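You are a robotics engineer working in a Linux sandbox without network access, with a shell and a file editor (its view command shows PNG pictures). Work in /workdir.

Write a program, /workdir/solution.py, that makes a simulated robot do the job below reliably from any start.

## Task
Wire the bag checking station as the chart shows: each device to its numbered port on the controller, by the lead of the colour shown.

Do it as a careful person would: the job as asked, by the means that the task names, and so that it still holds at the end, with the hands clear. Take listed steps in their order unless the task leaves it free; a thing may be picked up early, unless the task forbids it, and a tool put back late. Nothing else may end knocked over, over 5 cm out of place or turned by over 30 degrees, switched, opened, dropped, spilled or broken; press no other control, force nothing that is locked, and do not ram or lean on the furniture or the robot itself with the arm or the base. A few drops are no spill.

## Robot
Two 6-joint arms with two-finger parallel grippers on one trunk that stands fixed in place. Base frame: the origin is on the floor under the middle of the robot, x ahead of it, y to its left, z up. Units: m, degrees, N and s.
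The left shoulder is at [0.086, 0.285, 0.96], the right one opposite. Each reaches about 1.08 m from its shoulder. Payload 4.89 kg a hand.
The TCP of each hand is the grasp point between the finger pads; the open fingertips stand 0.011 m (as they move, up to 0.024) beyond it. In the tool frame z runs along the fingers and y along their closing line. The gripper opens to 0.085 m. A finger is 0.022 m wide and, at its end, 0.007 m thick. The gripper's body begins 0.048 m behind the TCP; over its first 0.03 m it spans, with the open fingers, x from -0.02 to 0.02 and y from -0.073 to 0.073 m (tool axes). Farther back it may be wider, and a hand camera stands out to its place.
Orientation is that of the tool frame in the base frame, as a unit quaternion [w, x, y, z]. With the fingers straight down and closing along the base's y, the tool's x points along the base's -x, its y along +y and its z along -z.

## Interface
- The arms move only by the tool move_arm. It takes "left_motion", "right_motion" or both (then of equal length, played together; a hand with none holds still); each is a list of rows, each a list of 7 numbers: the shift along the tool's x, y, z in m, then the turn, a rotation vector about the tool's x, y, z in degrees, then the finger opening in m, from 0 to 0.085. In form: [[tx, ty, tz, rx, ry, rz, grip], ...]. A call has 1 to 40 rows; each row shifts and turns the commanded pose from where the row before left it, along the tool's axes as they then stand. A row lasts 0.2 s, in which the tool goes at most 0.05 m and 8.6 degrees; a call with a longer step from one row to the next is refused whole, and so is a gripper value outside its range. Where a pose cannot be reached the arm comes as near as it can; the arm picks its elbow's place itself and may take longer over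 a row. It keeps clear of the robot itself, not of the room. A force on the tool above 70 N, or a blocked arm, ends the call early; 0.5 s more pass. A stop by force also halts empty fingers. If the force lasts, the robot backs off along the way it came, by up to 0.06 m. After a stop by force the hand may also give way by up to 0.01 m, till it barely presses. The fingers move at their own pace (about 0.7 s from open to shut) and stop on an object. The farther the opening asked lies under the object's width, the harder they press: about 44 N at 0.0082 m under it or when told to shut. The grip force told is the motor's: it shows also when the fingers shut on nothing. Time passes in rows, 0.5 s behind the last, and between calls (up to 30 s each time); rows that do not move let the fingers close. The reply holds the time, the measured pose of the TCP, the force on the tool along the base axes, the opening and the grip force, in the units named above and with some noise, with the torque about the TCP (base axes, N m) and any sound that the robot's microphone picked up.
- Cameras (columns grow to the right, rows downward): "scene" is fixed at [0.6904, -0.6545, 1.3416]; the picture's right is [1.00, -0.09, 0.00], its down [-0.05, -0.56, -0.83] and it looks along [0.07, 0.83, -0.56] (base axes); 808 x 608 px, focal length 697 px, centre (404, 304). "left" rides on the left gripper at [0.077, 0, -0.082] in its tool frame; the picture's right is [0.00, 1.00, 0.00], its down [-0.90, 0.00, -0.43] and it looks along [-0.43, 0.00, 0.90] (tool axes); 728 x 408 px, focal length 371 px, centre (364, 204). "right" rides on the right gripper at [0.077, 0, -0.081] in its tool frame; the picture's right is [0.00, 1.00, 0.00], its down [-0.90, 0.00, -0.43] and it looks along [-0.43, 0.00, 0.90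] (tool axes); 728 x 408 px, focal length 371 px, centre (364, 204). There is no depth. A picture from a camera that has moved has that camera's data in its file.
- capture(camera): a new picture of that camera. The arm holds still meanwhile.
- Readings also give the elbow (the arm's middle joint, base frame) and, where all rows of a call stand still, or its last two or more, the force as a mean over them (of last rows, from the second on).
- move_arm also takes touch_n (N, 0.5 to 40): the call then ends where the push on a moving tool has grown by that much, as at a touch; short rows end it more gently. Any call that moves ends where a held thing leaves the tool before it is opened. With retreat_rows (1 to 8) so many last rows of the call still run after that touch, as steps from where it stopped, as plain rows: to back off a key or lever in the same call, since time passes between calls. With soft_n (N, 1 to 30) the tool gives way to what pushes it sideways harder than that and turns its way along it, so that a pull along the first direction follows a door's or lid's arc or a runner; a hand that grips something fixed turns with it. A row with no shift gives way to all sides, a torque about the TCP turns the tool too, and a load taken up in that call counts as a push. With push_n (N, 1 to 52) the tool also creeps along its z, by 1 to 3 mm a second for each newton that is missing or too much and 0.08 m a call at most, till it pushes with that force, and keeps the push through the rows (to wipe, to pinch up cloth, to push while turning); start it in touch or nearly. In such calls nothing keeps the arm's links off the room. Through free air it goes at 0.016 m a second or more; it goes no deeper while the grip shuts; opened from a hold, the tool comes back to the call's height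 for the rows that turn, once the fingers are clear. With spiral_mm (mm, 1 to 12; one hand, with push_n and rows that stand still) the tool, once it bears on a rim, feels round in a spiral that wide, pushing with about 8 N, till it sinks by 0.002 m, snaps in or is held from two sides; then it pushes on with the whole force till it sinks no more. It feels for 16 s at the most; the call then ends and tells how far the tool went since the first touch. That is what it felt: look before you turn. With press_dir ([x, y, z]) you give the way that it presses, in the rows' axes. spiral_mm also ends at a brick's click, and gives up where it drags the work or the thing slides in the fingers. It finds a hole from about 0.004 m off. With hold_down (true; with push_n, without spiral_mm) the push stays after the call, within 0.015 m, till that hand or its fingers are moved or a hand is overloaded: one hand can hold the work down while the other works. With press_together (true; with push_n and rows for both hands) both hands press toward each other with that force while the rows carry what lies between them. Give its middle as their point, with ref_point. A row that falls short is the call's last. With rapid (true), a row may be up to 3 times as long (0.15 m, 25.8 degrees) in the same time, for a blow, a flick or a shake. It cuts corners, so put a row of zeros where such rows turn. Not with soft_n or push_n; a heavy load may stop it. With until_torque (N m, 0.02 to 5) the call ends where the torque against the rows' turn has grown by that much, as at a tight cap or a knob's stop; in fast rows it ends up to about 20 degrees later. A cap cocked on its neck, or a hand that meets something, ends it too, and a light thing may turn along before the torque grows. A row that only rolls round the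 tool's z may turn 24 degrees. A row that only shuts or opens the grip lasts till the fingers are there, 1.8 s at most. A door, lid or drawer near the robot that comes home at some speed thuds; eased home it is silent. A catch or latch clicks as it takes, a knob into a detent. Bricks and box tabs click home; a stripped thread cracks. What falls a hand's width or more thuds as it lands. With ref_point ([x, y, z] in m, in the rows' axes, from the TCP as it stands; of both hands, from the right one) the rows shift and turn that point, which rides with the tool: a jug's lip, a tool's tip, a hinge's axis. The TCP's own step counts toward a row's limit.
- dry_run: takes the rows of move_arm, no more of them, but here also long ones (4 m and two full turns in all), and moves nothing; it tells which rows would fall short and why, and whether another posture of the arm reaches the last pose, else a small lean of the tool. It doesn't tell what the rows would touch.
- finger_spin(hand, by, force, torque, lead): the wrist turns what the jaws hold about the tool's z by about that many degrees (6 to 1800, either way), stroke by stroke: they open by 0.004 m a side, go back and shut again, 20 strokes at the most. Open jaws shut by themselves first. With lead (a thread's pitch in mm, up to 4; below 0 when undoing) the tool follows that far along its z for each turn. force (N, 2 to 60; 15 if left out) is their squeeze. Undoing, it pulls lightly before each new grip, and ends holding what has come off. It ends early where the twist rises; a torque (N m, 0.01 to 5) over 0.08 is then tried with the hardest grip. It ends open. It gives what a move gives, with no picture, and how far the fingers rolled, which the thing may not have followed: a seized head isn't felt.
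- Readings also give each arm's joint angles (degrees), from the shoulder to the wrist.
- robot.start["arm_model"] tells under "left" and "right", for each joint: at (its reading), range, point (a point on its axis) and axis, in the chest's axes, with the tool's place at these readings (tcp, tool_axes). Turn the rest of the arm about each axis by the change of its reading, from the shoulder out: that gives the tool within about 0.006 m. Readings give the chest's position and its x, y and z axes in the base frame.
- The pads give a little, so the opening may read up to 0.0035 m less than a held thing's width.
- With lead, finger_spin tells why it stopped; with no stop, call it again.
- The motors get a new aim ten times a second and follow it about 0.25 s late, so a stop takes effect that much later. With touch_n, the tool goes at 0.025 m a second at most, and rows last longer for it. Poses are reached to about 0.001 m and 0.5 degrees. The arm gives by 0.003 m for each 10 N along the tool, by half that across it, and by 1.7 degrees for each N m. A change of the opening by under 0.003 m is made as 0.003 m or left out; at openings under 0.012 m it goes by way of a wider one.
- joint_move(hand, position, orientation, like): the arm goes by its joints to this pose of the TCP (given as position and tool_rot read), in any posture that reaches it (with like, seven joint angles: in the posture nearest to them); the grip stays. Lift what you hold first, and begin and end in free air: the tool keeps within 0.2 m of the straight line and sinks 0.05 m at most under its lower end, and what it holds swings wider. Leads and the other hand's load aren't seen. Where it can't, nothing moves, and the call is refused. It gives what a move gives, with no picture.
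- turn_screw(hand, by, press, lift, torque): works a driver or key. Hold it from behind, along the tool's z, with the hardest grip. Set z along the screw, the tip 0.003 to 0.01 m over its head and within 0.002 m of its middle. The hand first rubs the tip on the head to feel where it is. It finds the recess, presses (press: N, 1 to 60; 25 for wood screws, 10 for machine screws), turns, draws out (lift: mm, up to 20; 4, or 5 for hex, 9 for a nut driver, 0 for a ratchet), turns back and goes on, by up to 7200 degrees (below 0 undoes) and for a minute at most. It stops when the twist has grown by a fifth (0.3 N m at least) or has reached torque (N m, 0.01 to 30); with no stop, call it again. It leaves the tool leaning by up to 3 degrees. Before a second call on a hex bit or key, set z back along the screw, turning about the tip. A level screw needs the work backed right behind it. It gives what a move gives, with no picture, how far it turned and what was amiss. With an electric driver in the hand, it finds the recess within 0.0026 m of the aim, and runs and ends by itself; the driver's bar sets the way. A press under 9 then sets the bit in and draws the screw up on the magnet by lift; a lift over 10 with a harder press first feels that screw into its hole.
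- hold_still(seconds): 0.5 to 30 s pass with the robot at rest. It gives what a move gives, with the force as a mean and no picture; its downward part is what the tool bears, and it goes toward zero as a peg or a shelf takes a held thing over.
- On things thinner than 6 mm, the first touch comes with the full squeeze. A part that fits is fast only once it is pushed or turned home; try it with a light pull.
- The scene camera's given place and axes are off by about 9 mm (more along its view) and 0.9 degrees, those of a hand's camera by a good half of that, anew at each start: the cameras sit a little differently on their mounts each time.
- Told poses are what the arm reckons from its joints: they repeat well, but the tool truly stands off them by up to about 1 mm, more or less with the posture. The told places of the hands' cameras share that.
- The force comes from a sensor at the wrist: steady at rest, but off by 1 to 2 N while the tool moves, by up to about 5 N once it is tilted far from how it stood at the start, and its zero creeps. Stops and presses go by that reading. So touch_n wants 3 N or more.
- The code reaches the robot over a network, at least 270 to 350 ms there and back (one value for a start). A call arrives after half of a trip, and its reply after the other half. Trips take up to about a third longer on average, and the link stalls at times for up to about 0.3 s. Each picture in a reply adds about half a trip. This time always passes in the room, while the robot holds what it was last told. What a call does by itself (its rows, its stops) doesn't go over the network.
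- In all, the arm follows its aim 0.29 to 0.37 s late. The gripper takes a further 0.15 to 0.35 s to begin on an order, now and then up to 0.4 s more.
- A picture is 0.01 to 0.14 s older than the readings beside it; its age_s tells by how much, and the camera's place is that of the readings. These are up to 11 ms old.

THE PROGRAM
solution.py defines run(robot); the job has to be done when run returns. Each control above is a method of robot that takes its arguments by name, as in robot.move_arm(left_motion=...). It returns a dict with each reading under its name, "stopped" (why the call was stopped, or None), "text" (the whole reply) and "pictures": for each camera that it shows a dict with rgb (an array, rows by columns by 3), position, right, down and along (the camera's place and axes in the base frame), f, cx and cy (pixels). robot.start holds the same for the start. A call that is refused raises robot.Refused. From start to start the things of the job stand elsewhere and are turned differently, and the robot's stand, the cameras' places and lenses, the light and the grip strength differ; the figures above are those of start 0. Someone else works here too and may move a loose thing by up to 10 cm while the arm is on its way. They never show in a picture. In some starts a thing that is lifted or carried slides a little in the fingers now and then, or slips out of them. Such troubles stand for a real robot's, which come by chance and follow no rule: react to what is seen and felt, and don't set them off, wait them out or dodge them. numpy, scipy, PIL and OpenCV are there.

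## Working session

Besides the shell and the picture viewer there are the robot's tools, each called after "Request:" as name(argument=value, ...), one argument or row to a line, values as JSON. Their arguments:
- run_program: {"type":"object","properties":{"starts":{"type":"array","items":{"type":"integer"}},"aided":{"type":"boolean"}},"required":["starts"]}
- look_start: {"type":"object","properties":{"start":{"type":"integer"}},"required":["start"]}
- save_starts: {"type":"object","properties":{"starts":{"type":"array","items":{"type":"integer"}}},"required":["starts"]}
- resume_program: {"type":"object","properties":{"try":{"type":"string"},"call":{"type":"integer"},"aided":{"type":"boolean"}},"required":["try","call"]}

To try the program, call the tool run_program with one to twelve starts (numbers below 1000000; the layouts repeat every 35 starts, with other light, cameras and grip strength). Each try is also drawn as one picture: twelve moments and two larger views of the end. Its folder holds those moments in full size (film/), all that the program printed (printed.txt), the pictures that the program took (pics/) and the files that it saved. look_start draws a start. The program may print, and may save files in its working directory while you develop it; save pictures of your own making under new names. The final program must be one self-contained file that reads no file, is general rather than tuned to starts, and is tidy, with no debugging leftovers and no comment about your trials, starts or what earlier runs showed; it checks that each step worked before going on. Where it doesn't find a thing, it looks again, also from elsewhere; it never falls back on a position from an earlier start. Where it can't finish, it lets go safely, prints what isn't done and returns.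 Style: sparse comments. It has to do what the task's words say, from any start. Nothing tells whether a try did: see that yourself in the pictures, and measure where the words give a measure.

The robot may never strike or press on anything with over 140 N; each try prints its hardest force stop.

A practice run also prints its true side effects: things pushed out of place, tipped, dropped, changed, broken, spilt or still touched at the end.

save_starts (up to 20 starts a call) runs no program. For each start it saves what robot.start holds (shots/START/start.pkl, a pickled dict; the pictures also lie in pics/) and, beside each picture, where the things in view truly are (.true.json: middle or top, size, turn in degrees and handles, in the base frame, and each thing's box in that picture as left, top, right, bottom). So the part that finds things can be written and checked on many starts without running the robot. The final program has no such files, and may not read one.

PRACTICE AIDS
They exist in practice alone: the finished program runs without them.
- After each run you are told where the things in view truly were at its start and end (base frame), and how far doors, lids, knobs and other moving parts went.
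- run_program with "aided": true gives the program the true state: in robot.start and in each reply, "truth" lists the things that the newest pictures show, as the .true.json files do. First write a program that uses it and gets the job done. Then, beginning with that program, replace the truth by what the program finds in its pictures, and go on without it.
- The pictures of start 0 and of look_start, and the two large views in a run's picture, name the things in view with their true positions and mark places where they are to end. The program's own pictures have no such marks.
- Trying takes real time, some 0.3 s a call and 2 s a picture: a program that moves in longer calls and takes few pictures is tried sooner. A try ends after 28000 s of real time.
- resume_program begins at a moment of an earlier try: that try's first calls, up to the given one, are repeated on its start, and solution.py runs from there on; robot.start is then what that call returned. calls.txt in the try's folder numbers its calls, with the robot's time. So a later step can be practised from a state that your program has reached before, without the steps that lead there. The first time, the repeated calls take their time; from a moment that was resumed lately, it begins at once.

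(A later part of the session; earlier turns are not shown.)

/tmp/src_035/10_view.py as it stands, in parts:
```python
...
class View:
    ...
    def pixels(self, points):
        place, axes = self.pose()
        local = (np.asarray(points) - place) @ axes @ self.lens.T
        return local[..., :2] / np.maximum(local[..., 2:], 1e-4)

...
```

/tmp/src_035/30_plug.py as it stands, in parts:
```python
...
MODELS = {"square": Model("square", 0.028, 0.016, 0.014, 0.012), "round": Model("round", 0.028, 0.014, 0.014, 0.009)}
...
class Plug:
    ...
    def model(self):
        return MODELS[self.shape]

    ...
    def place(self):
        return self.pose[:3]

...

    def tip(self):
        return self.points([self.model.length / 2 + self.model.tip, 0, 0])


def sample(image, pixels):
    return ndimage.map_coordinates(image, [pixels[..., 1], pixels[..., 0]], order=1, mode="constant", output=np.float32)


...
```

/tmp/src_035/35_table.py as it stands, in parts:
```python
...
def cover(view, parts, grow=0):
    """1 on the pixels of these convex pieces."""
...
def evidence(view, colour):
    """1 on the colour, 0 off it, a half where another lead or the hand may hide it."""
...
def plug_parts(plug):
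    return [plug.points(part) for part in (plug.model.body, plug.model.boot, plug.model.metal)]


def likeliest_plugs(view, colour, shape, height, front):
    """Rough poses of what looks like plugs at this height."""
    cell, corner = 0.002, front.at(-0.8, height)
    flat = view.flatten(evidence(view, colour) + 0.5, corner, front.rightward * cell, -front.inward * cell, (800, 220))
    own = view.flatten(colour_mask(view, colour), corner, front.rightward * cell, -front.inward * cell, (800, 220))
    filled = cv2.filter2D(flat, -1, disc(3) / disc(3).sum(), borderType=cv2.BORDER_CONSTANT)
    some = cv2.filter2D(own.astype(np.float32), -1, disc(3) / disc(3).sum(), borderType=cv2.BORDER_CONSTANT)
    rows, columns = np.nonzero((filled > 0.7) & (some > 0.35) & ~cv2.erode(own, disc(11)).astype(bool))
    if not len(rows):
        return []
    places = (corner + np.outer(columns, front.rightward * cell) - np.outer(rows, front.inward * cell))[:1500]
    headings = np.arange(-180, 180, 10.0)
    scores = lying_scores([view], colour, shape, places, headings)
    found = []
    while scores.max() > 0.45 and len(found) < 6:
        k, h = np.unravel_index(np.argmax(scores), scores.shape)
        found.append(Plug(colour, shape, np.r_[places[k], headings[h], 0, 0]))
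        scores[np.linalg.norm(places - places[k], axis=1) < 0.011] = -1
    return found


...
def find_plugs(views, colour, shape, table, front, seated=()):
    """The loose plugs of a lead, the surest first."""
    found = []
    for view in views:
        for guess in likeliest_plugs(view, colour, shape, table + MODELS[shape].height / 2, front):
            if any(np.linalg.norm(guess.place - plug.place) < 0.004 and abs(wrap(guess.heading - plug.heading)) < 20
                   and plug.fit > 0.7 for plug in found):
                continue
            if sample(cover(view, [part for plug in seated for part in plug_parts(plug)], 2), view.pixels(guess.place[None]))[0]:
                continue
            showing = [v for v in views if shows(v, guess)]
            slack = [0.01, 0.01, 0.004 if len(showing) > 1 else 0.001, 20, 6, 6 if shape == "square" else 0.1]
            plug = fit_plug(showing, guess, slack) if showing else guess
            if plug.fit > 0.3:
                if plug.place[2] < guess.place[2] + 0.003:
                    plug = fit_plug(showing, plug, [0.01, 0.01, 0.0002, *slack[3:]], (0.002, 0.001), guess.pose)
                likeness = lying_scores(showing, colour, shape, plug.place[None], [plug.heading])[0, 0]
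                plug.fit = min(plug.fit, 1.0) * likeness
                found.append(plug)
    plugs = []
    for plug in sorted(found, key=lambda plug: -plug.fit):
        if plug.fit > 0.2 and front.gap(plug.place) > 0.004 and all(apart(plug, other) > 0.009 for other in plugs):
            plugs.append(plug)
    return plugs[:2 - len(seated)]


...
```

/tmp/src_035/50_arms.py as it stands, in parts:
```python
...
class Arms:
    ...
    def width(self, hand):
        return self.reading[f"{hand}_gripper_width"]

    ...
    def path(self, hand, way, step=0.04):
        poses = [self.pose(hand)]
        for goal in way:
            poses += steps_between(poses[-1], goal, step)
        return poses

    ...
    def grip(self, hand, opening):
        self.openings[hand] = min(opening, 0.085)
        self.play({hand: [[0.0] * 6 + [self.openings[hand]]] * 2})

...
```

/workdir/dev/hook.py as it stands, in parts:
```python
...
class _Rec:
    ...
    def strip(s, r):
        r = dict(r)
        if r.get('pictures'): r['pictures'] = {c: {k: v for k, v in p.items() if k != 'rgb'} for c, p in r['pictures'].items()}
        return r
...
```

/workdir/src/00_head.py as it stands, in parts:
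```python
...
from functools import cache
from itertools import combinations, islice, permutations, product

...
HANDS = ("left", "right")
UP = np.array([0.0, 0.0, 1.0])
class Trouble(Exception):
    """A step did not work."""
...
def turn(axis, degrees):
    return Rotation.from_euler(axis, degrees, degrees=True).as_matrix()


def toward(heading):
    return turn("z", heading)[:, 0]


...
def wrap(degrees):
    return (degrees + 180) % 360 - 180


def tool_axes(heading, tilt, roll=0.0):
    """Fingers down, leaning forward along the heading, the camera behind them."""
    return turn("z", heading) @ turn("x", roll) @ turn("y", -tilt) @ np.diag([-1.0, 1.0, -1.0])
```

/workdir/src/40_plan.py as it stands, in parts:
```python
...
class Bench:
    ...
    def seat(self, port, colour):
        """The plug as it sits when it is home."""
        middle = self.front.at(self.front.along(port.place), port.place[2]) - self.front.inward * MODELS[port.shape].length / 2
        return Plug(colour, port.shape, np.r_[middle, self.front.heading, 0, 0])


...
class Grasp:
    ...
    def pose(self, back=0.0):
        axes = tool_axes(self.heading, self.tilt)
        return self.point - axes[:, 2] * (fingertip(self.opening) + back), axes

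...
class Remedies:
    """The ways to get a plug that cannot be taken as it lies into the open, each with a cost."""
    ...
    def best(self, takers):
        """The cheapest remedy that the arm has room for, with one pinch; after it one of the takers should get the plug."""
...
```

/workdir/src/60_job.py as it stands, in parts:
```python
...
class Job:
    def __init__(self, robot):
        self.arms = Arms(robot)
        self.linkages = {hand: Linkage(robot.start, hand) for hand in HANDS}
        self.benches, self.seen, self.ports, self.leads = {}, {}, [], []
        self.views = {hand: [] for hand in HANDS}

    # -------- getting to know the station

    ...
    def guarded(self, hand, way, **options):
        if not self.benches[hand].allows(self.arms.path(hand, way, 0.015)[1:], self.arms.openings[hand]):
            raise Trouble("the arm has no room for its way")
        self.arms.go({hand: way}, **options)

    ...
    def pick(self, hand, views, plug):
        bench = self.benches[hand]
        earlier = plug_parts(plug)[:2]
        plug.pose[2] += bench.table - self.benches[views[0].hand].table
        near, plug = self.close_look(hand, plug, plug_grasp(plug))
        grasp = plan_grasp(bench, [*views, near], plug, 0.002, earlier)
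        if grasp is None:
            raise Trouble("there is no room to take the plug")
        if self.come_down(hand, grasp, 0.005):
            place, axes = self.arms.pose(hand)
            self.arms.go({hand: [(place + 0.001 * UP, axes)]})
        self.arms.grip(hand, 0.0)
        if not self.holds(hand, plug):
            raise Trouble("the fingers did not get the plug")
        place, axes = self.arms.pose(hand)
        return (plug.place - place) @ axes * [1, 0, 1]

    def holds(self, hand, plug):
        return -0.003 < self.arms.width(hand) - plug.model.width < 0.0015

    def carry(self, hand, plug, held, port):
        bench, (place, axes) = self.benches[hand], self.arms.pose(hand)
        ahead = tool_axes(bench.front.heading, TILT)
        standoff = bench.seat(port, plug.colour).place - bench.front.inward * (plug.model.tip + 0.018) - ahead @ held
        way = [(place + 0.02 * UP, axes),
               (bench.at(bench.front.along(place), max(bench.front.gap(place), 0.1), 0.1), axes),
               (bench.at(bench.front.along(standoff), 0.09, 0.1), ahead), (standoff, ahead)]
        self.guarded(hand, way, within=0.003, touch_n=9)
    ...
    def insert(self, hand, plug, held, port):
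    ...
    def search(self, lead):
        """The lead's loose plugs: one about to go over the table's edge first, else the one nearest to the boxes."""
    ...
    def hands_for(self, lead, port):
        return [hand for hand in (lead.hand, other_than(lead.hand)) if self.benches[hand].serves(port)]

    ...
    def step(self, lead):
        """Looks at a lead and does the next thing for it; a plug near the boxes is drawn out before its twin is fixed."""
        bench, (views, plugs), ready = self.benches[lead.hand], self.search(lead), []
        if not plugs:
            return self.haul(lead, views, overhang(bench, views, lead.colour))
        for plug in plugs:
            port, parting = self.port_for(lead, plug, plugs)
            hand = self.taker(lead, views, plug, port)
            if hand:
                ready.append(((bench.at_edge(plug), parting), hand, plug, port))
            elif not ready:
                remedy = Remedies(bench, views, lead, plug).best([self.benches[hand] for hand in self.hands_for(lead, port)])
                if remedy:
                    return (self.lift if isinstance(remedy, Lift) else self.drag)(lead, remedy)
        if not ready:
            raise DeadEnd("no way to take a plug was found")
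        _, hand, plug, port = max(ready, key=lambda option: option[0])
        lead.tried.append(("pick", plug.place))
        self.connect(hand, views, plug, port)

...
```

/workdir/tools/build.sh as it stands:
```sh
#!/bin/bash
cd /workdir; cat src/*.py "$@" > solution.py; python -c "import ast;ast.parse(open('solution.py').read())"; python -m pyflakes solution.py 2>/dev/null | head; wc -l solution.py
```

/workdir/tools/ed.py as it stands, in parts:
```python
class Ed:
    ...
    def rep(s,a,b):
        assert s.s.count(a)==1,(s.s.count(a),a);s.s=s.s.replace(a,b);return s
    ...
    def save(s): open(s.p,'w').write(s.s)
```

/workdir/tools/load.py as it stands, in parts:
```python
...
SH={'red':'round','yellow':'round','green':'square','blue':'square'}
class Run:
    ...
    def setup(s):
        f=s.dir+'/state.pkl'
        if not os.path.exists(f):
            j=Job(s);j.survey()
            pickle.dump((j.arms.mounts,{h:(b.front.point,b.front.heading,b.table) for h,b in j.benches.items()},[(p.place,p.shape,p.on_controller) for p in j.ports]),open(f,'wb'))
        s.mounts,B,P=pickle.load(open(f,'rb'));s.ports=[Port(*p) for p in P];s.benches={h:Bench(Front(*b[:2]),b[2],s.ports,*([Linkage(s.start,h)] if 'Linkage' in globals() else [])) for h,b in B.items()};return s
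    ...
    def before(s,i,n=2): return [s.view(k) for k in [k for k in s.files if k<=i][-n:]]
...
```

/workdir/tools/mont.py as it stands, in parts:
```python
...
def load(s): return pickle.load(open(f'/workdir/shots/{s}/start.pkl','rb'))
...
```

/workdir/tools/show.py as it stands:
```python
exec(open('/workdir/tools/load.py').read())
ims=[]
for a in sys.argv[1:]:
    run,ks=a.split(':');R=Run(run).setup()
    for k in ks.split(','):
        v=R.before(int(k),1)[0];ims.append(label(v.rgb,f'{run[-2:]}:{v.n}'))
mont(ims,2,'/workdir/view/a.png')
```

View /workdir/view/a.png

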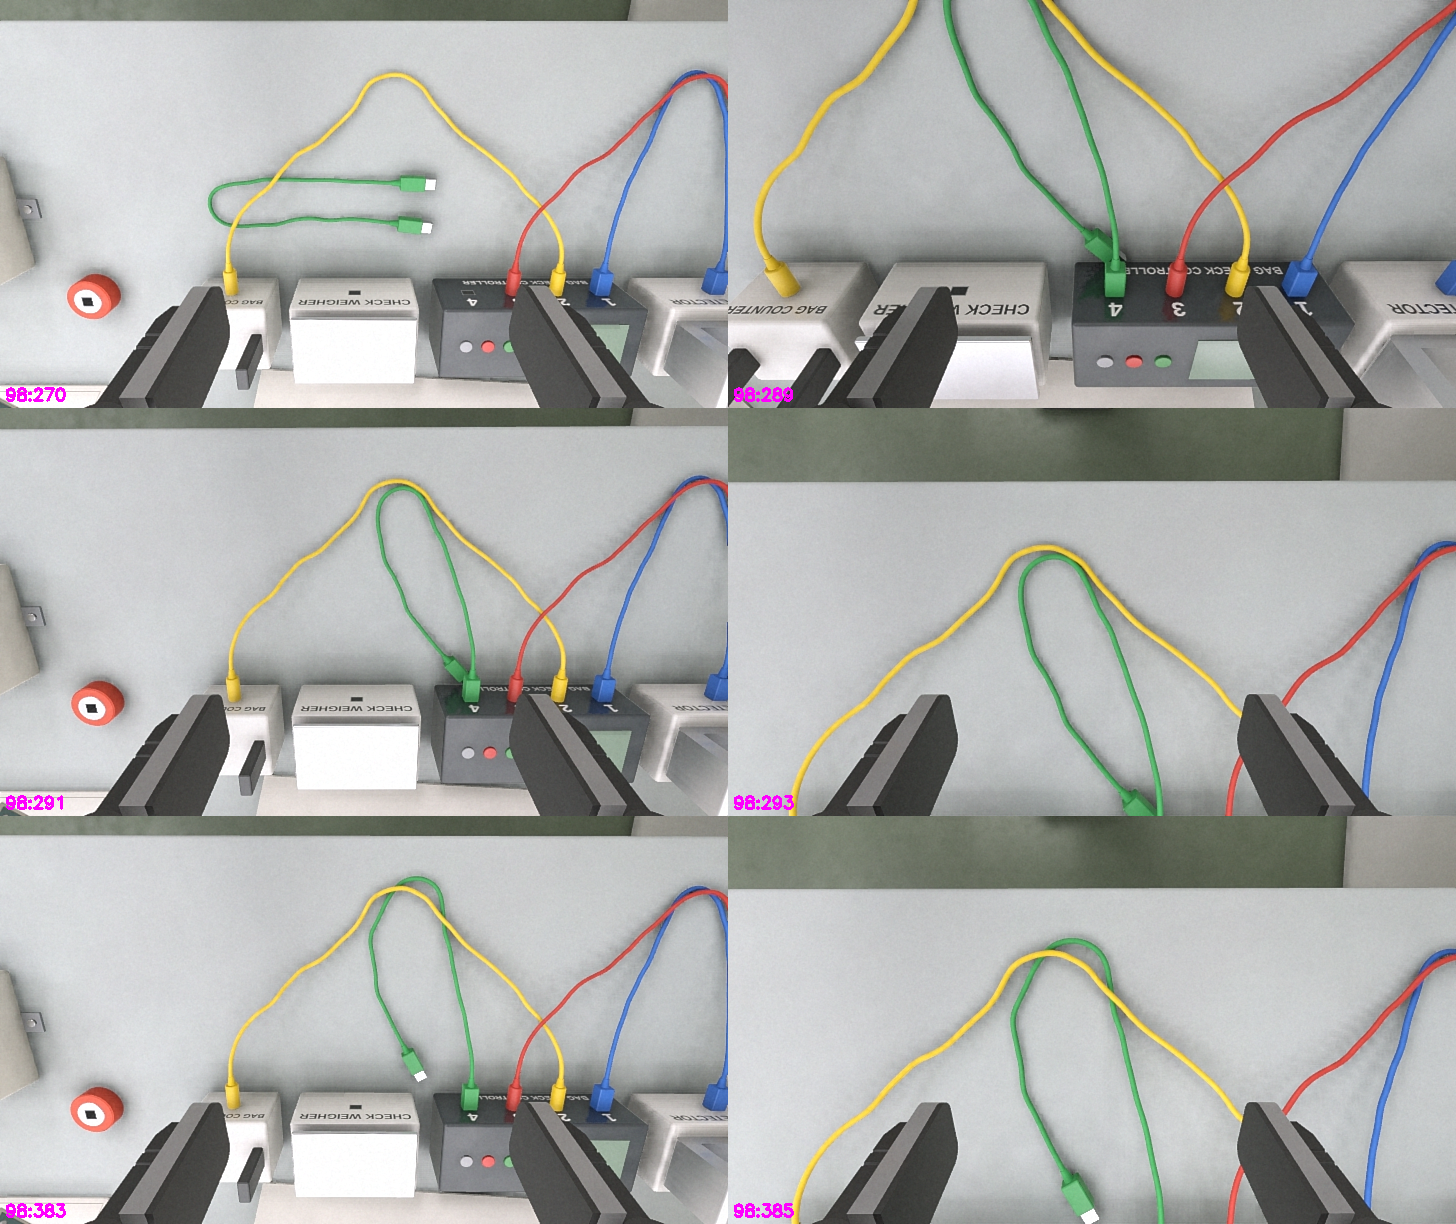

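```bash
cd /workdir; python - <<'E'
import sys; sys.path.insert(0,'tools')
from ed import Ed
e=Ed('src/35_table.py')
e.rep('''    found = []
    for view in views:
        for guess in likeliest_plugs(view, colour, shape, table + MODELS[shape].height / 2, front):
''','''    found = []
    hidden = {view: cover(view, [part for plug in seated for part in plug_parts(plug)], 2) for view in views}
    for view in views:
        evidence(view, colour)[hidden[view] > 0] = 0.0
    for view in views:
        for guess in likeliest_plugs(view, colour, shape, table + MODELS[shape].height / 2, front):
''')
e.rep('''            if sample(cover(view, [part for plug in seated for part in plug_parts(plug)], 2), view.pixels(guess.place[None]))[0]:
''','''            if sample(hidden[view], view.pixels(guess.place[None]))[0]:
''')
e.rep('''    """The loose plugs of a lead, the surest first."""''','''    """The loose plugs of a lead, the surest first; a seated one only counts as hiding what lies under it."""''')
e.save()
e=Ed('src/30_plug.py')
e.rep('''    def tip(self):
''','''    def turned_round(self):
        return replace(self, pose=np.r_[self.place, wrap(self.heading + 180), -self.pose[4:]])

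    def tip(self):
''')
e.save()
e=Ed('src/60_job.py')
e.rep('''                remedy = Remedies(bench, views, lead, plug).best([self.benches[hand] for hand in self.hands_for(lead, port)])
                if remedy:
                    return (self.lift if isinstance(remedy, Lift) else self.drag)(lead, remedy)
''','''                takers = [self.benches[hand] for hand in self.hands_for(lead, port)]
                for reading in (plug, plug.turned_round()):
                    remedy = Remedies(bench, views, lead, reading).best(takers)
                    if remedy:
                        return (self.lift if isinstance(remedy, Lift) else self.drag)(lead, remedy)
''')
e.save()
E
cat tools/t_steps.py; cat > tools/t_fp.py <<'E'
# compare find_plugs with what the runs logged, on steps with one plug seated
exec(open('/workdir/tools/load.py').read())
import re
PORTS={'red':(4,0),'blue':(2,1),'yellow':(3,7),'green':(5,6)}
for d in sorted(g for p in sys.argv[1:] for g in glob.glob(f'/workdir/runs/{p}*')):
    run=os.path.basename(d)
    if not os.path.exists(d+'/state.pkl'): continue
    R=Run(run).setup();seated={};col=None;pend=None
    for l in open(d+'/trace.txt'):
        if ' STEP ' in l: col=l.split()[2]
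        if 'CONNECT' in l: y=float(re.search(r'P\(([-\d.]+)',l)[1]);pend=min(R.ports,key=lambda p:abs(p.place[1]-y))
        if 'snap' in l and pend: seated.setdefault(col,[]).append(pend);pend=None
        if 'find_plugs' in l and col and len(seated.get(col,[]))==1:
            n=int(l.split()[0]);vs=R.before(n,3);vs=[vs[1],vs[0],vs[2]];b=R.benches[vs[0].hand]
            P=find_plugs(vs,col,SH[col],b.table,b.front,[b.seat(p,col) for p in seated[col]])
            m=re.search(r'\(([-\d.]+),([-\d.]+),\S+ h(\S+) .* f([\d.]+)\)',l)
            if bool(m)!=bool(P) or (m and (np.hypot(P[0].pose[0]-float(m[1]),P[0].pose[1]-float(m[2]))>.003 or abs(wrap(P[0].heading-float(m[3])))>10)): print(run,l.strip(),'NOW',[(p.pose[:4].round(3),round(p.fit,2)) for p in P],flush=True)
E
time python tools/t_fp.py 038 037
```

```text
# overview pictures (flattened) at each step of a run: t_steps.py run [from] [to]
exec(open('/workdir/tools/load.py').read())
import re
ims=[]
for arg in sys.argv[1:]:
    run,*ab=arg.split(':');a,b=(list(map(int,ab))+[0,9999])[:2] if len(ab)!=1 else (int(ab[0]),9999)
    R=Run(run);R.start=pickle.load(open('/workdir/runs/026_start102/log.pkl','rb'))[0][2];R.setup();L=open(R.dir+'/trace.txt').read().split('\n');last=None
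    for i,l in enumerate(L):
        if 'find_plugs' in l and i and not ('LEADS' in ' '.join(L[max(0,i-4):i]) and 'STEP' not in ' '.join(L[max(0,i-2):i])):
            n=int(l.split()[0])
            key=re.sub(r'(0\.\d\d)\d\d|h\S+ p\S+ r\S+ f\S+',r'\1',l[4:])
            if not a<=n<=b or key==last: continue
            last=key;v=R.before(n,3)[1];im=top(v);t=''
            for m in re.finditer(r'\w\(([-.\d]+),([-.\d]+),([-.\d]+) h(\S+)',l): dplug(im,Plug('red','round',np.array([*map(float,m.groups()),0,0])),(255,255,255))
            for m in L[i+1:i+12]:
                if 'STEP' in m: break
                if ' best ' in m and 'G(' in m:
                    g=re.search(r'G\(([-.\d]+),([-.\d]+) h(\S+) t(\S+)',m);x,y,h,ti=map(float,g.groups());dgrasp(im,Grasp(np.array([x,y,.74]),h,ti,.016),(255,255,0))
                    q=re.search(r'-> \w\(([-.\d]+),([-.\d]+),([-.\d]+) h(\S+)',m);dplug(im,Plug('red','round',np.array([*map(float,q.groups()),0,0])),(255,128,0));t=' '.join(re.search(r'(swing\S+) (draw\S+)',m).groups());break
                if 'CONNECT' in m: g=re.search(r'\w\(([-.\d]+),([-.\d]+),([-.\d]+) h(\S+)',m);x,y,z,h=map(float,g.groups());dgrasp(im,Grasp(np.array([x,y,.74]),h,20,.03),(0,0,0));t=m.split()[2]+' '+m.split()[-1];break
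            ims.append(label(cv2.resize(crop(im,v.hand),None,fx=.7,fy=.7,interpolation=cv2.INTER_AREA),f'{run[-2:]}:{n} {t}'))
mont(ims,3,'/workdir/view/a.png')
038_start198 293   find_plugs  -> g(0.8632,0.0740,0.7464 h-138 p1 r4 f0.53) NOW [(array([ 0.863,  0.074,  0.746, 42.645]), np.float64(0.57))]
038_start198 319   find_plugs  -> g(0.8631,0.0742,0.7463 h-137 p-1 r3 f0.53) NOW [(array([ 0.863,  0.074,  0.746, 43.094]), np.float64(0.56))]
038_start198 345   find_plugs  -> g(0.8632,0.0741,0.7463 h-137 p-0 r4 f0.51) NOW [(array([ 0.863,  0.074,  0.746, 42.869]), np.float64(0.56))]
real	0m39.197s
user	0m39.363s
sys	0m0.789s
```

```bash
cd /workdir; tools/build.sh dev/hook.py
```

```text
1877 solution.py
```

Request:
run_program(
  starts=[201,209,212],
)

```text
start 201: the program ran to its end; ended at 704 s after 319 calls; force stops 0; side effects: none; picture: runs/041_start201/film.png
truly, at the start (base frame, m): blue lead middle [0.665, 0.343, 0.743]; blue plug middle [0.665, 0.206, 0.747], turned -170.0 degrees; blue plug middle [0.713, 0.214, 0.747], turned -170.0 degrees; yellow lead middle [0.712, -0.125, 0.743]; yellow plug middle [0.662, 0.032, 0.747], turned 9.0 degrees; yellow plug middle [0.709, 0.04, 0.747], turned 9.0 degrees; red lead middle [0.774, 0.39, 0.743]; red plug middle [0.764, 0.225, 0.747], turned -175.0 degrees; red plug middle [0.812, 0.229, 0.747], turned -175.0 degrees; green lead middle [0.818, -0.014, 0.743]; green plug middle [0.764, 0.112, 0.747], turned 13.0 degrees; green plug middle [0.811, 0.123, 0.747], turned 13.0 degrees
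truly, at the end (base frame, m): blue lead middle [0.742, 0.262, 0.759]; blue plug middle [0.872, 0.185, 0.778], turned -90.0 degrees; blue plug middle [0.872, 0.315, 0.778], turned -90.0 degrees; yellow lead middle [0.74, -0.051, 0.755]; yellow plug middle [0.87, 0.135, 0.778], turned -89.0 degrees; yellow plug middle [0.87, -0.235, 0.779], turned -90.0 degrees; red lead middle [0.74, 0.267, 0.757]; red plug middle [0.871, 0.085, 0.778], turned -90.0 degrees; red plug middle [0.87, 0.455, 0.778], turned -89.0 degrees; green lead middle [0.755, -0.042, 0.766]; green plug middle [0.872, -0.095, 0.778], turned -90.0 degrees; green plug middle [0.872, 0.035, 0.778], turned -88.0 degrees
green lead: the plug does not sit well in the fingers

start 209: the program ran to its end; ended at 703 s after 308 calls; force stops 0; side effects: none; picture: runs/041_start209/film.png
truly, at the start (base frame, m): blue lead middle [0.649, 0.259, 0.743]; blue plug middle [0.661, 0.123, 0.747], turned -165.0 degrees; blue plug middle [0.707, 0.135, 0.747], turned -165.0 degrees; yellow lead middle [0.712, -0.111, 0.743]; yellow plug middle [0.638, 0.037, 0.747], turned 18.0 degrees; yellow plug middle [0.684, 0.052, 0.747], turned 18.0 degrees; red lead middle [0.82, 0.392, 0.743]; red plug middle [0.788, 0.23, 0.747], turned 177.0 degrees; red plug middle [0.836, 0.228, 0.747], turned 177.0 degrees; green lead middle [0.827, -0.095, 0.743]; green plug middle [0.774, 0.031, 0.747], turned 12.0 degrees; green plug middle [0.821, 0.042, 0.747], turned 12.0 degrees
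truly, at the end (base frame, m): blue lead middle [0.741, 0.252, 0.761]; blue plug middle [0.872, 0.185, 0.778], turned -90.0 degrees; blue plug middle [0.872, 0.315, 0.778], turned -90.0 degrees; yellow lead middle [0.739, -0.05, 0.758]; yellow plug middle [0.871, 0.135, 0.778], turned -90.0 degrees; yellow plug middle [0.87, -0.235, 0.778], turned -90.0 degrees; red lead middle [0.74, 0.271, 0.756]; red plug middle [0.87, 0.086, 0.778], turned -92.0 degrees; red plug middle [0.87, 0.455, 0.779], turned -89.0 degrees; green lead middle [0.742, -0.032, 0.756]; green plug middle [0.873, 0.035, 0.778], turned -90.0 degrees; green plug middle [0.872, -0.095, 0.778], turned -90.0 degrees; cracked wheel middle [0.771, -0.64, 0.824], turned -90.0 degrees

start 212: the program ran to its end; ended at 802 s after 389 calls; force stops 0; side effects: none; picture: runs/041_start212/film.png
truly, at the start (base frame, m): blue lead middle [0.605, 0.404, 0.741]; blue plug middle [0.658, 0.278, 0.747], turned -147.0 degrees; blue plug middle [0.698, 0.304, 0.747], turned -147.0 degrees; yellow lead middle [0.772, -0.052, 0.744]; yellow plug middle [0.672, 0.079, 0.747], turned 21.0 degrees; yellow plug middle [0.715, 0.102, 0.747], turned 25.0 degrees; red lead middle [0.824, 0.344, 0.743]; red plug middle [0.795, 0.182, 0.747], turned 178.0 degrees; red plug middle [0.843, 0.18, 0.747], turned 178.0 degrees; green lead middle [0.749, -0.097, 0.744]; green plug middle [0.782, 0.031, 0.747], turned -25.0 degrees; green plug middle [0.84, 0.012, 0.747], turned -36.0 degrees
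truly, at the end (base frame, m): blue lead middle [0.742, 0.311, 0.759]; blue plug middle [0.872, 0.235, 0.778], turned -90.0 degrees; blue plug middle [0.872, 0.365, 0.778], turned -90.0 degrees; yellow lead middle [0.784, 0.011, 0.777]; yellow plug middle [0.871, 0.184, 0.778], turned -88.0 degrees; yellow plug middle [0.869, -0.184, 0.778], turned -94.0 degrees; red lead middle [0.74, 0.318, 0.756]; red plug middle [0.87, 0.135, 0.778], turned -90.0 degrees; red plug middle [0.871, 0.505, 0.778], turned -90.0 degrees; green lead middle [0.751, -0.003, 0.758]; green plug middle [0.872, 0.085, 0.778], turned -89.0 degrees; green plug middle [0.872, -0.045, 0.778], turned -90.0 degrees; cracked wheel middle [0.771, -0.59, 0.824], turned -90.0 degrees
green lead: the fingers came down on something
green lead: there is no room to take the plug
green lead: there is no room to take the plug
green lead: there is no room to take the plug
green lead: there is no room to take the plug
```

```bash
cd /workdir; cat > tools/br.sh <<'E'
#!/bin/bash
# br.sh RUN pattern : brief trace
grep -v "feel\|come_down  \|sight_port\|play 36\|plug_in_port\|cord_off\|stands_out\|grip" runs/$1/trace.txt | cut -c1-140 | sed -n "${2:-1,\$}p"
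E
chmod +x tools/br.sh; tools/br.sh 041_start201 | grep -B8 -A14 "does not sit"; echo; tools/br.sh 041_start212 '/STEP green/,$' | head -90
```

```text
 77 STEP green
 83   find_plugs  -> g(0.6745,0.0722,0.7469 h105 p-0 r3 f0.79) 
 83   plan_grasp  -> G(0.675,0.070 h105 t20 w0.032 c0) 
 83 CONNECT right g(0.6745,0.0722,0.7469 h105 p-0 r3 f0.79) P(0.0358,0.7763)
 85   look_again  -> g(0.6745,0.0733,0.7468 h106 p2 r3 f0.86) 
 85   plan_grasp  -> G(0.675,0.071 h106 t20 w0.032 c0) 
 91   fit_held  -> g(0.8486,0.0345,0.7717 h0 p8 r0 f0.79) 
 97   play spiral [0.8563 0.0333 0.8168] [-8.9, -1.9, -2.9] None 
114   !! fit_held the plug does not sit well in the fingers
119 STEP green
125   find_plugs  -> g(0.7748,0.0392,0.7469 h76 p-6 r-4 f0.88) 
125   plan_grasp  -> G(0.774,0.037 h76 t20 w0.032 c0) 
125 CONNECT right g(0.7748,0.0392,0.7469 h76 p-6 r-4 f0.88) P(0.0334,0.7774)
127   look_again  -> g(0.7752,0.0411,0.7468 h75 p-7 r-0 f0.99) 
127   plan_grasp  -> G(0.775,0.039 h75 t20 w0.032 c0) 
133   fit_held  -> g(0.8416,0.0318,0.7768 h-0 p-6 r-0 f0.98) 
139   play spiral [0.8575 0.0329 0.7957] [-12.2, -2.7, -4.0] None 
143 STEP yellow
149   find_plugs  -> y(0.7084,0.0359,0.7468 h87 p-1 r0 f0.95) y(0.6616,0.0301,0.7468 h88 p-2 r-0 f0.92) 
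149   plan_grasp  -> G(0.708,0.034 h87 t20 w0.030 c0) 
149   plan_grasp  -> G(0.662,0.028 h88 t20 w0.030 c0) 
149 CONNECT right y(0.7084,0.0359,0.7468 h87 p-1 r0 f0.95) P(-0.2370,0.7775)
151   look_again  -> y(0.7089,0.0362,0.7467 h87 p-1 r0 f0.99) 

185 STEP green
192   find_plugs  -> g(0.8178,-0.0268,0.7470 h76 p-3 r3 f0.49) g(0.8322,-0.0319,0.7469 h76 p1 r2 f0.48) 
192   plan_grasp  -> None 
192   plan_grasp  -> None 
192   best  -> D(s0.220 G(0.743,-0.246 h-14 t0 w0.016 c0) swing-30 draw0.03 -> g(0.8083,-0.0501,0.7469 h37 p0 r0 f0.00)) 
200 STEP green
206   find_plugs  -> g(0.8238,-0.0928,0.7469 h37 p2 r0 f0.38) g(0.8107,-0.0791,0.7470 h18 p-2 r7 f0.31) 
206   plan_grasp  -> None 
206   plan_grasp  -> None 
206   best  -> L(G(0.835,-0.084 h37 t15 w0.025 c547) swing31 draw0 -> g(0.7788,-0.0178,0.7469 h68 p0 r0 f0.00)) 
208   look_again  -> g(0.8240,-0.0922,0.7467 h36 p-1 r0 f0.72) 
210   !! come_down the fingers came down on something
211 STEP green
217   find_plugs  -> g(0.8132,-0.0787,0.7468 h15 p-1 r-5 f0.44) g(0.8251,-0.0943,0.7469 h37 p2 r2 f0.42) 
217   plan_grasp  -> None 
217   plan_grasp  -> None 
217   best  -> D(s0.040 G(0.773,-0.131 h35 t0 w0.016 c0) swing15 draw0.12 -> g(0.7485,-0.1867,0.7469 h51 p0 r0 f0.00)) 
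225 STEP green
231   find_plugs  -> g(0.7994,-0.2132,0.7470 h-14 p-3 r-3 f0.93) g(0.8141,-0.0826,0.7468 h7 p-4 r-4 f0.64) 
231   plan_grasp  -> None 
231   plan_grasp  -> None 
231   best  -> L(G(0.814,-0.083 h7 t0 w0.025 c4) swing24 draw0 -> g(0.8141,-0.0226,0.7468 h31 p0 r0 f0.00)) 
233   look_again  -> g(0.8144,-0.0819,0.7468 h8 p-4 r-1 f0.81) 
239 STEP green
245   find_plugs  -> g(0.7996,-0.2132,0.7469 h-15 p-3 r-3 f0.93) g(0.8191,-0.0312,0.7468 h19 p-3 r-3 f0.74) 
245   plan_grasp  -> G(0.817,-0.032 h19 t20 w0.032 c14) 
245   plan_grasp  -> G(0.798,-0.213 h-15 t20 w0.032 c0) 
245 CONNECT right g(0.8191,-0.0312,0.7468 h19 p-3 r-3 f0.74) P(0.0844,0.7764)
247   look_again  -> g(0.8196,-0.0304,0.7468 h20 p-2 r0 f0.81) 
247   plan_grasp  -> None 
247   !! pick there is no room to take the plug
248 STEP green
254   find_plugs  -> g(0.7996,-0.2132,0.7470 h-15 p-3 r-3 f0.92) g(0.8190,-0.0313,0.7468 h19 p-3 r-3 f0.75) 
254   plan_grasp  -> G(0.817,-0.032 h19 t20 w0.032 c15) 
254   plan_grasp  -> G(0.798,-0.213 h-15 t20 w0.032 c0) 
254 CONNECT right g(0.8190,-0.0313,0.7468 h19 p-3 r-3 f0.75) P(0.0844,0.7764)
256   look_again  -> g(0.8197,-0.0304,0.7468 h20 p-2 r-0 f0.84) 
256   plan_grasp  -> None 
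256   !! pick there is no room to take the plug
257 STEP green
263   find_plugs  -> g(0.7996,-0.2132,0.7470 h-14 p-2 r-4 f0.92) g(0.8191,-0.0312,0.7469 h19 p-3 r-3 f0.77) 
263   best  -> L(G(0.819,-0.031 h19 t0 w0.025 c3) swing15 draw0 -> g(0.8191,0.0138,0.7469 h34 p0 r0 f0.00)) 
265   look_again  -> g(0.8192,-0.0305,0.7468 h20 p-3 r-1 f0.89) 
271 STEP green
277   find_plugs  -> g(0.8010,-0.2136,0.7469 h-22 p-4 r-3 f0.94) g(0.8277,-0.0108,0.7468 h29 p-3 r-2 f0.88) 
277   plan_grasp  -> G(0.826,-0.012 h29 t20 w0.032 c0) 
277   plan_grasp  -> G(0.799,-0.213 h-22 t20 w0.032 c0) 
277 CONNECT right g(0.8277,-0.0108,0.7468 h29 p-3 r-2 f0.88) P(0.0844,0.7764)
279   look_again  -> g(0.8277,-0.0100,0.7468 h30 p-3 r-0 f0.84) 
279   plan_grasp  -> None 
279   !! pick there is no room to take the plug
298 STEP green
305   find_plugs  -> g(0.8006,-0.2134,0.7469 h-21 p-5 r-4 f0.94) g(0.8276,-0.0109,0.7469 h28 p-4 r-3 f0.89) 
305   plan_grasp  -> G(0.826,-0.012 h28 t20 w0.032 c0) 
305   plan_grasp  -> G(0.799,-0.213 h-21 t20 w0.032 c0) 
305 CONNECT right g(0.8276,-0.0109,0.7469 h28 p-4 r-3 f0.89) P(0.0844,0.7764)
307   look_again  -> g(0.8278,-0.0100,0.7469 h30 p-3 r-1 f0.86) 
307   plan_grasp  -> None 
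307   !! pick there is no room to take the plug
308 STEP green
314   find_plugs  -> g(0.8007,-0.2137,0.7469 h-22 p-6 r-5 f0.92) g(0.8276,-0.0110,0.7468 h28 p-4 r-2 f0.87) 
314   best  -> L(G(0.833,-0.008 h28 t15 w0.025 c16) swing9 draw0 -> g(0.8276,0.0340,0.7468 h37 p0 r0 f0.00)) 
316   look_again  -> g(0.8278,-0.0101,0.7468 h30 p-3 r-1 f0.89) 
322 STEP green
328   find_plugs  -> g(0.8374,0.0055,0.7469 h38 p-3 r-5 f0.95) g(0.8014,-0.2141,0.7469 h-27 p-6 r-6 f0.91) 
328   plan_grasp  -> G(0.836,0.004 h38 t20 w0.032 c0) 
328   plan_grasp  -> G(0.800,-0.213 h-27 t20 w0.032 c0) 
328 CONNECT right g(0.8374,0.0055,0.7469 h38 p-3 r-5 f0.95) P(0.0844,0.7764)
330   look_again  -> g(0.8378,0.0067,0.7467 h39 p-2 r0 f1.00) 
330   plan_grasp  -> G(0.836,0.005 h39 t20 w0.032 c0) 
336   fit_held  -> g(0.8409,0.0853,0.7756 h-0 p-0 r0 f0.95) 
343 STEP green
349   find_plugs  -> g(0.8054,-0.2151,0.7470 h-44 p-3 r-1 f0.93) 
349   plan_grasp  -> G(0.804,-0.214 h-44 t20 w0.032 c0) 
349 CONNECT right g(0.8054,-0.2151,0.7470 h-44 p-3 r-1 f0.93) P(-0.0458,0.7779)
351   look_again  -> g(0.8060,-0.2145,0.7468 h-43 p-2 r0 f1.00) 
351   plan_grasp  -> G(0.804,-0.213 h-43 t20 w0.032 c0) 
357   fit_held  -> g(0.8424,-0.0458,0.7765 h-1 p0 r-0 f0.96) 
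389 END t 801.4 cpu 24.5
```

```bash
cd /workdir; sed -n '/^ 83 CONNECT/,/^143 STEP/p' runs/041_start201/trace.txt | cut -c1-130; python tools/show.py 041_start201:85,91,114,133 041_start212:247,279
```

```text
 83 CONNECT right g(0.6745,0.0722,0.7469 h105 p-0 r3 f0.79) P(0.0358,0.7763)
 85   look_again  -> g(0.6745,0.0733,0.7468 h106 p2 r3 f0.86) 
 85   plan_grasp  -> G(0.675,0.071 h106 t20 w0.032 c0) 
 87   feel  -> True [0.6778 0.0628 0.7708] F[-1.0, 0.9, -3.1]
 87   come_down  -> True 
 89   grip right 0.0000 -> None (0.0141, 27.9)
 91   fit_held  -> g(0.8486,0.0345,0.7717 h0 p8 r0 f0.79) 
 91   sight_port  -> [0.885, 0.0334, 0.7774] 
 93   feel  -> False [0.8485 0.0343 0.8096] F[-0.7, -0.9, -1.2]
 94   play 36 [0.8512 0.0339 0.8094] [-8.4, -2.3, 0.7] None 
 95   play 36 [0.8516 0.0346 0.8098] [-27.7, -6.0, 3.4] None 
 96   play 36 [0.8529 0.0347 0.81  ] [-29.5, -4.4, 2.1] None 
 97   play spiral [0.8563 0.0333 0.8168] [-8.9, -1.9, -2.9] None 
 98   play 36 [0.8574 0.0335 0.8175] [-17.1, -6.0, 0.1] None 
 99   play 36 [0.8615 0.0329 0.8187] [-14.1, -3.8, 1.1] None 
100   play 36 [0.8649 0.0324 0.8209] [-14.0, -3.8, 3.9] None 
101   play 36 [0.8673 0.0322 0.8219] [-14.5, -3.2, 4.6] None 
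102   play 36 [0.8669 0.0325 0.8221] [-18.9, -4.6, 3.3] None 
103   play 36 [0.8688 0.0319 0.8237] [-17.1, -0.5, 3.8] None 
104   play 36 [0.8681 0.0318 0.8231] [-23.2, -3.0, 3.1] None 
105   play 36 [0.8681 0.033  0.8229] [-24.8, -1.7, 1.1] None 
106   play 36 [0.8679 0.031  0.8233] [-28.6, -4.4, 2.3] None 
107   play 36 [0.8682 0.0315 0.8233] [-26.1, -2.3, 0.9] None 
108   play 36 [0.8673 0.032  0.8224] [-32.0, -4.2, 1.0] None 
109   play 36 [0.8692 0.0317 0.8239] [-26.1, -1.6, 1.5] None 
110   play 36 [0.8684 0.0316 0.8233] [-32.9, -3.0, 0.6] None 
111   play 36 [0.8684 0.0324 0.8233] [-31.1, -0.6, -0.4] None 
112   play 36 [0.868  0.0307 0.8233] [-32.1, -3.4, -0.1] None 
113   play 36 [0.8684 0.0317 0.8233] [-32.1, 0.0, 0.2] None 
114   !! fit_held the plug does not sit well in the fingers
117   feel  -> True [0.7756 0.0318 0.7927] F[-0.1, -1.5, 1.0]
118   grip right 0.0261 -> None (0.0261, 0.2)
119 STEP green
125   find_plugs  -> g(0.7748,0.0392,0.7469 h76 p-6 r-4 f0.88) 
125   plan_grasp  -> G(0.774,0.037 h76 t20 w0.032 c0) 
125 CONNECT right g(0.7748,0.0392,0.7469 h76 p-6 r-4 f0.88) P(0.0334,0.7774)
127   look_again  -> g(0.7752,0.0411,0.7468 h75 p-7 r-0 f0.99) 
127   plan_grasp  -> G(0.775,0.039 h75 t20 w0.032 c0) 
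129   feel  -> True [0.7725 0.0322 0.7659] F[-1.4, -0.2, -2.3]
129   come_down  -> True 
131   grip right 0.0000 -> None (0.0159, 28.0)
133   fit_held  -> g(0.8416,0.0318,0.7768 h-0 p-6 r-0 f0.98) 
133   sight_port  -> [0.885, 0.0335, 0.7775] 
135   feel  -> False [0.8503 0.0346 0.7963] F[-1.0, -1.7, -1.7]
136   play 36 [0.8529 0.0347 0.7963] [-5.6, -3.5, -1.8] None 
137   play 36 [0.8562 0.0347 0.7962] [-15.4, -4.1, 0.6] None 
138   play 36 [0.8569 0.0346 0.7965] [-21.4, -3.7, -0.1] None 
139   play spiral [0.8575 0.0329 0.7957] [-12.2, -2.7, -4.0] None 
140   play 36 [0.8578 0.0329 0.7959] [-23.5, -5.7, -0.9] None 
141   play 36 [0.8618 0.0331 0.7955] [-16.6, -1.7, -2.8] snap 
142   grip right 0.0279 -> None (0.0279, 0.1)
143 STEP yellow
```

View /workdir/view/a.png

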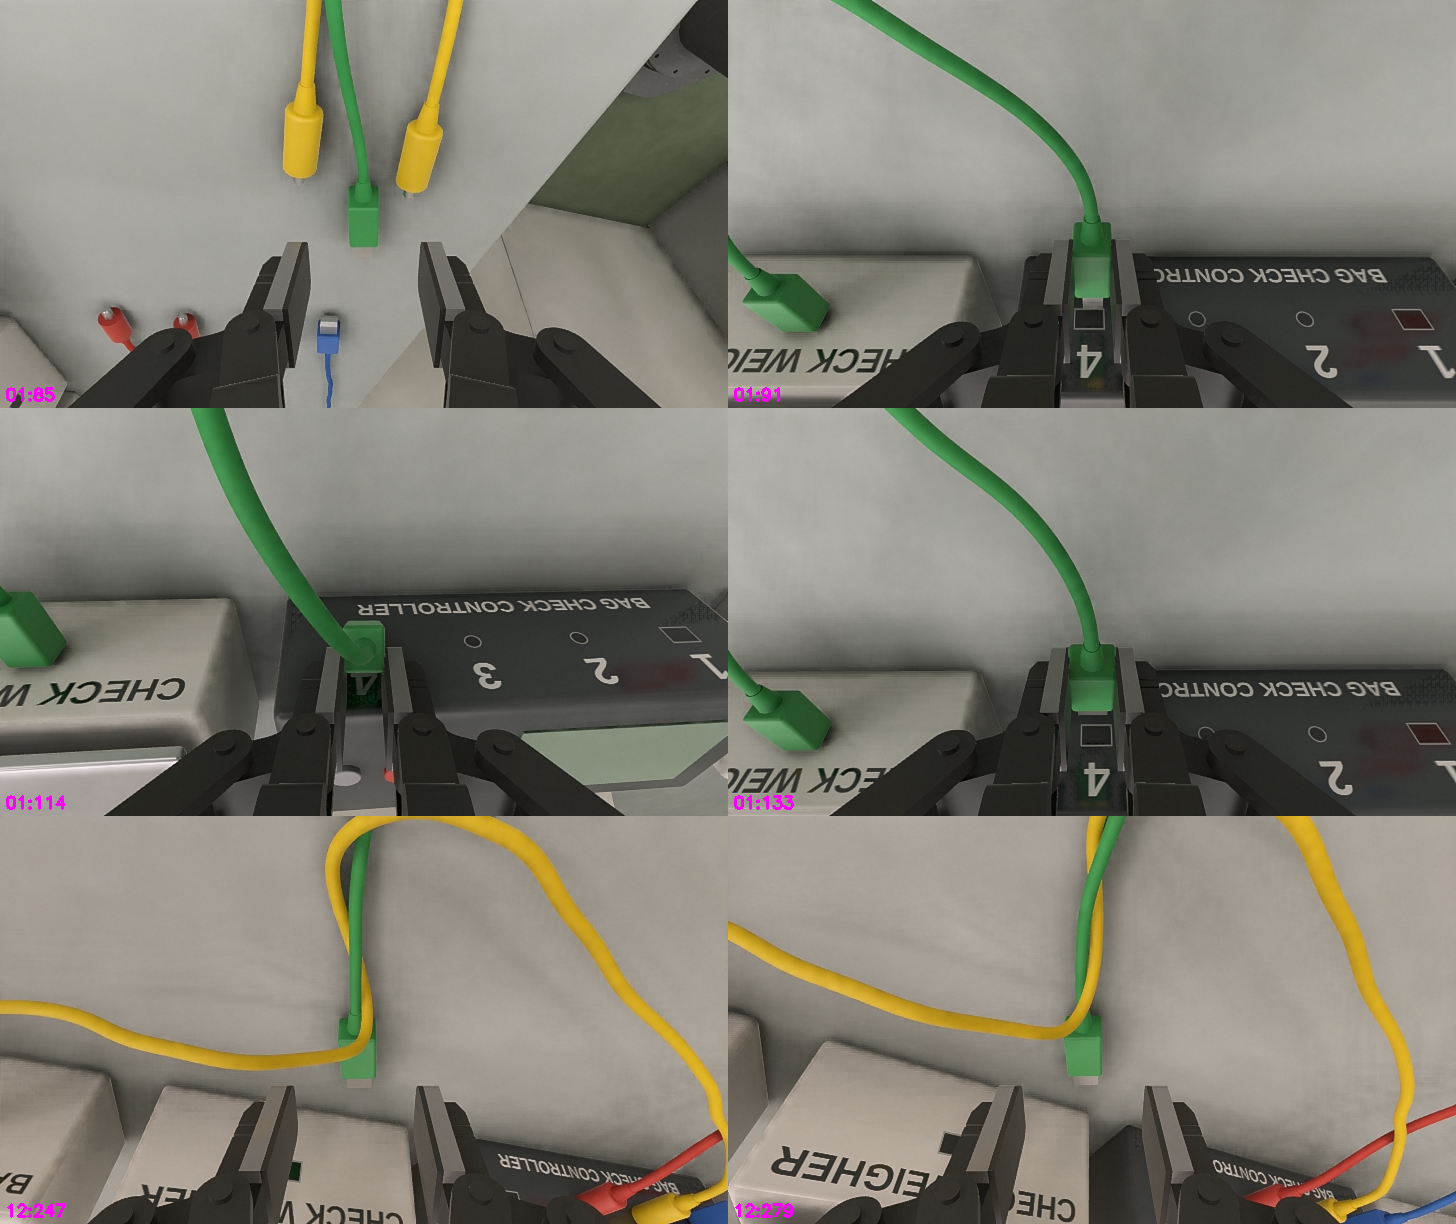

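```bash
cd /workdir; python - <<'E'
import glob,re,collections
C=collections.Counter()
for f in sorted(glob.glob('runs/0[2-4]*/trace.txt')):
    col=None;mode=None
    for l in open(f):
        if ' STEP ' in l: col=l.split()[2];mode=None
        if 'CONNECT' in l: mode='pick'
        if 'best  -> L' in l: mode='lift'
        m=re.search(r'grip \w+ 0.0000 -> None \(([\d.]+), ([\d.]+)',l)
        if m and mode and col in('green','blue'):
            w=float(m[1]);C[mode,round(w*2000)/2]+=1
            if not .0152<w<.0168: print(f[5:18],col,mode,l.strip())
            mode=None
print(sorted(C.items()))
E
```

```text
026_start85/t green pick 101   grip right 0.0000 -> None (0.0139, 26.7)
037_start182/ blue lift 170   grip left 0.0000 -> None (0.0175, 27.2)
037_start193/ blue lift 215   grip left 0.0000 -> None (0.0168, 22.8)
041_start201/ green pick 89   grip right 0.0000 -> None (0.0141, 27.9)
[(('lift', 16.0), 50), (('lift', 16.5), 4), (('lift', 17.0), 1), (('lift', 17.5), 1), (('pick', 14.0), 2), (('pick', 16.0), 257), (('pick', 16.5), 4)]
```

```bash
cd /workdir; awk '$1>=93 && $1<=175' runs/026_start85/trace.txt | cut -c1-130 | grep -v "play 36" | head -50; grep -c . runs/026_start85/printed.txt; cat runs/026_start85/printed.txt | head
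```

```text
 95   find_plugs  -> g(0.7959,0.1179,0.7462 h46 p-1 r8 f0.74) g(0.7114,0.1558,0.7572 h87 p-0 r-0 f0.66) 
 95   plan_grasp  -> G(0.794,0.116 h46 t20 w0.032 c0) 
 95   plan_grasp  -> None 
 95   plan_grasp  -> None 
 95 CONNECT right g(0.7959,0.1179,0.7462 h46 p-1 r8 f0.74) P(-0.0948,0.7771)
 97   look_again  -> g(0.7971,0.1176,0.7462 h44 p2 r4 f0.87) 
 97   plan_grasp  -> G(0.796,0.116 h44 t20 w0.032 c0) 
 99   feel  -> True [0.7905 0.1111 0.7654] F[-1.4, -0.3, 1.7]
 99   come_down  -> True 
101   grip right 0.0000 -> None (0.0139, 26.7)
103   fit_held  -> g(0.8494,-0.0945,0.7731 h0 p18 r0 f0.85) 
103   sight_port  -> [0.886, -0.0948, 0.7779] 
103   !! insert the arm has no room for its way
105   feel  -> False [ 0.776  -0.0945  0.7686] F[0.1, 0.4, 0.2]
106   grip right 0.0259 -> None (0.0261, 0.1)
107 STEP green
113   find_plugs  -> g(0.6792,0.1383,0.7463 h111 p-2 r-7 f0.91) g(0.7885,-0.0918,0.7463 h-34 p-4 r1 f0.86) 
113   plan_grasp  -> G(0.787,-0.091 h-34 t20 w0.032 c0) 
113   plan_grasp  -> G(0.677,0.135 h111 t20 w0.028 c1) 
113 CONNECT right g(0.7885,-0.0918,0.7463 h-34 p-4 r1 f0.86) P(-0.0948,0.7779)
115   look_again  -> g(0.7896,-0.0927,0.7461 h-34 p-2 r1 f1.00) 
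115   plan_grasp  -> G(0.788,-0.092 h-34 t20 w0.032 c0) 
117   feel  -> True [ 0.7819 -0.0879  0.7652] F[-0.5, 1.0, 0.3]
117   come_down  -> True 
119   grip right 0.0000 -> None (0.0159, 27.1)
121   fit_held  -> g(0.8426,-0.0955,0.7772 h-0 p0 r0 f0.94) 
121   sight_port  -> [0.886, -0.0949, 0.7773] 
123   feel  -> False [ 0.8525 -0.0949  0.7976] F[-3.9, 0.9, -1.8]
126   grip right 0.0279 -> None (0.0281, 0.0)
127 STEP green
133   find_plugs  -> g(0.6824,0.1398,0.7462 h126 p-3 r-3 f0.93) 
133   plan_grasp  -> None 
133   plan_grasp  -> None 
133   best  -> D(s0.020 G(0.710,0.106 h-51 t0 w0.016 c0) swing-45 draw0.05 -> g(0.6778,0.0900,0.7462 h82 p0 r0 f0.00)) 
135   cord_offset  -> [-0.0015, -0.0013, -0.0] 
137   feel  -> True [0.7084 0.1046 0.7638] F[-1.1, 0.2, -0.2]
137   come_down  -> True 
138   grip right 0.0000 -> None (0.0032, 27.1)
140   grip right 0.0152 -> None (0.0151, 0.1)
141 STEP green
147   find_plugs  -> g(0.6651,0.0857,0.7463 h136 p4 r0 f0.95) 
147   plan_grasp  -> G(0.667,0.084 h136 t20 w0.032 c0) 
147 CONNECT right g(0.6651,0.0857,0.7463 h136 p4 r0 f0.95) P(0.0352,0.7769)
149   look_again  -> g(0.6643,0.0857,0.7462 h135 p-1 r3 f1.00) 
149   plan_grasp  -> G(0.666,0.084 h135 t20 w0.032 c0) 
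151   feel  -> True [0.6716 0.0787 0.7654] F[-0.9, -1.2, 1.3]
151   come_down  -> True 
153   grip right 0.0000 -> None (0.0159, 26.7)
155   fit_held  -> g(0.8439,0.0347,0.7761 h1 p0 r-0 f0.91) 
155   sight_port  -> [0.8859, 0.0352, 0.7773] 
7
green lead: there is no room to take the plug
green lead: there is no room to take the plug
green lead: the arm has no room for its way
yellow lead: the arm has no room for its way
yellow lead: the arm has no room for its way
yellow lead: a pose was not reached
yellow lead: a pose was not reached
```

```bash
cd /workdir; grep -n "tool_axes(" src/*.py | grep -E "tool_axes\([^()]*,[^()]*,[^()]*\)"; python - <<'E'
import sys; sys.path.insert(0,'tools')
from ed import Ed
e=Ed('src/00_head.py')
e.rep('def tool_axes(heading, tilt, roll=0.0):','def tool_axes(heading, tilt):')
e.rep(' @ turn("x", roll) @ ',' @ ')
e.rep('import combinations, islice,','import combinations, cycle, islice,')
e.save()
e=Ed('src/60_job.py')
e.rep('''        self.views = {hand: [] for hand in HANDS}
''','''        self.views = {hand: [] for hand in HANDS}
        self.leans = cycle((0, 45, -45))
''')
e.rep('''            raise Trouble("the fingers did not get the plug")
        place, axes = self.arms.pose(hand)
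        return (plug.place - place) @ axes * [1, 0, 1]
''','''            raise Trouble("the fingers did not get the plug")
        if abs(self.arms.width(hand) - plug.model.height) < abs(self.arms.width(hand) - plug.model.width):
            self.tip_over(hand, plug)
            raise Trouble("the plug lay on its side")
        place, axes = self.arms.pose(hand)
        return (plug.place - place) @ axes * [1, 0, 1]

    def tip_over(self, hand, plug):
        """Frees the plug just above the table so that its cord can untwist it; later times it is leaned as well."""
        place, axes = self.arms.pose(hand)
        lean = Rotation.from_rotvec(next(self.leans) * toward(plug.heading), degrees=True).as_matrix()
        self.guarded(hand, [(place + 0.018 * UP, axes), (plug.place + 0.018 * UP + lean @ (place - plug.place), lean @ axes)], touch_n=9)
        self.arms.grip(hand, plug.model.width + 0.014)
''')
e.save()
E
tools/res.sh 041_start201 5 3
```

```text
src/00_head.py:50:def tool_axes(heading, tilt, roll=0.0):
1913 solution.py
```

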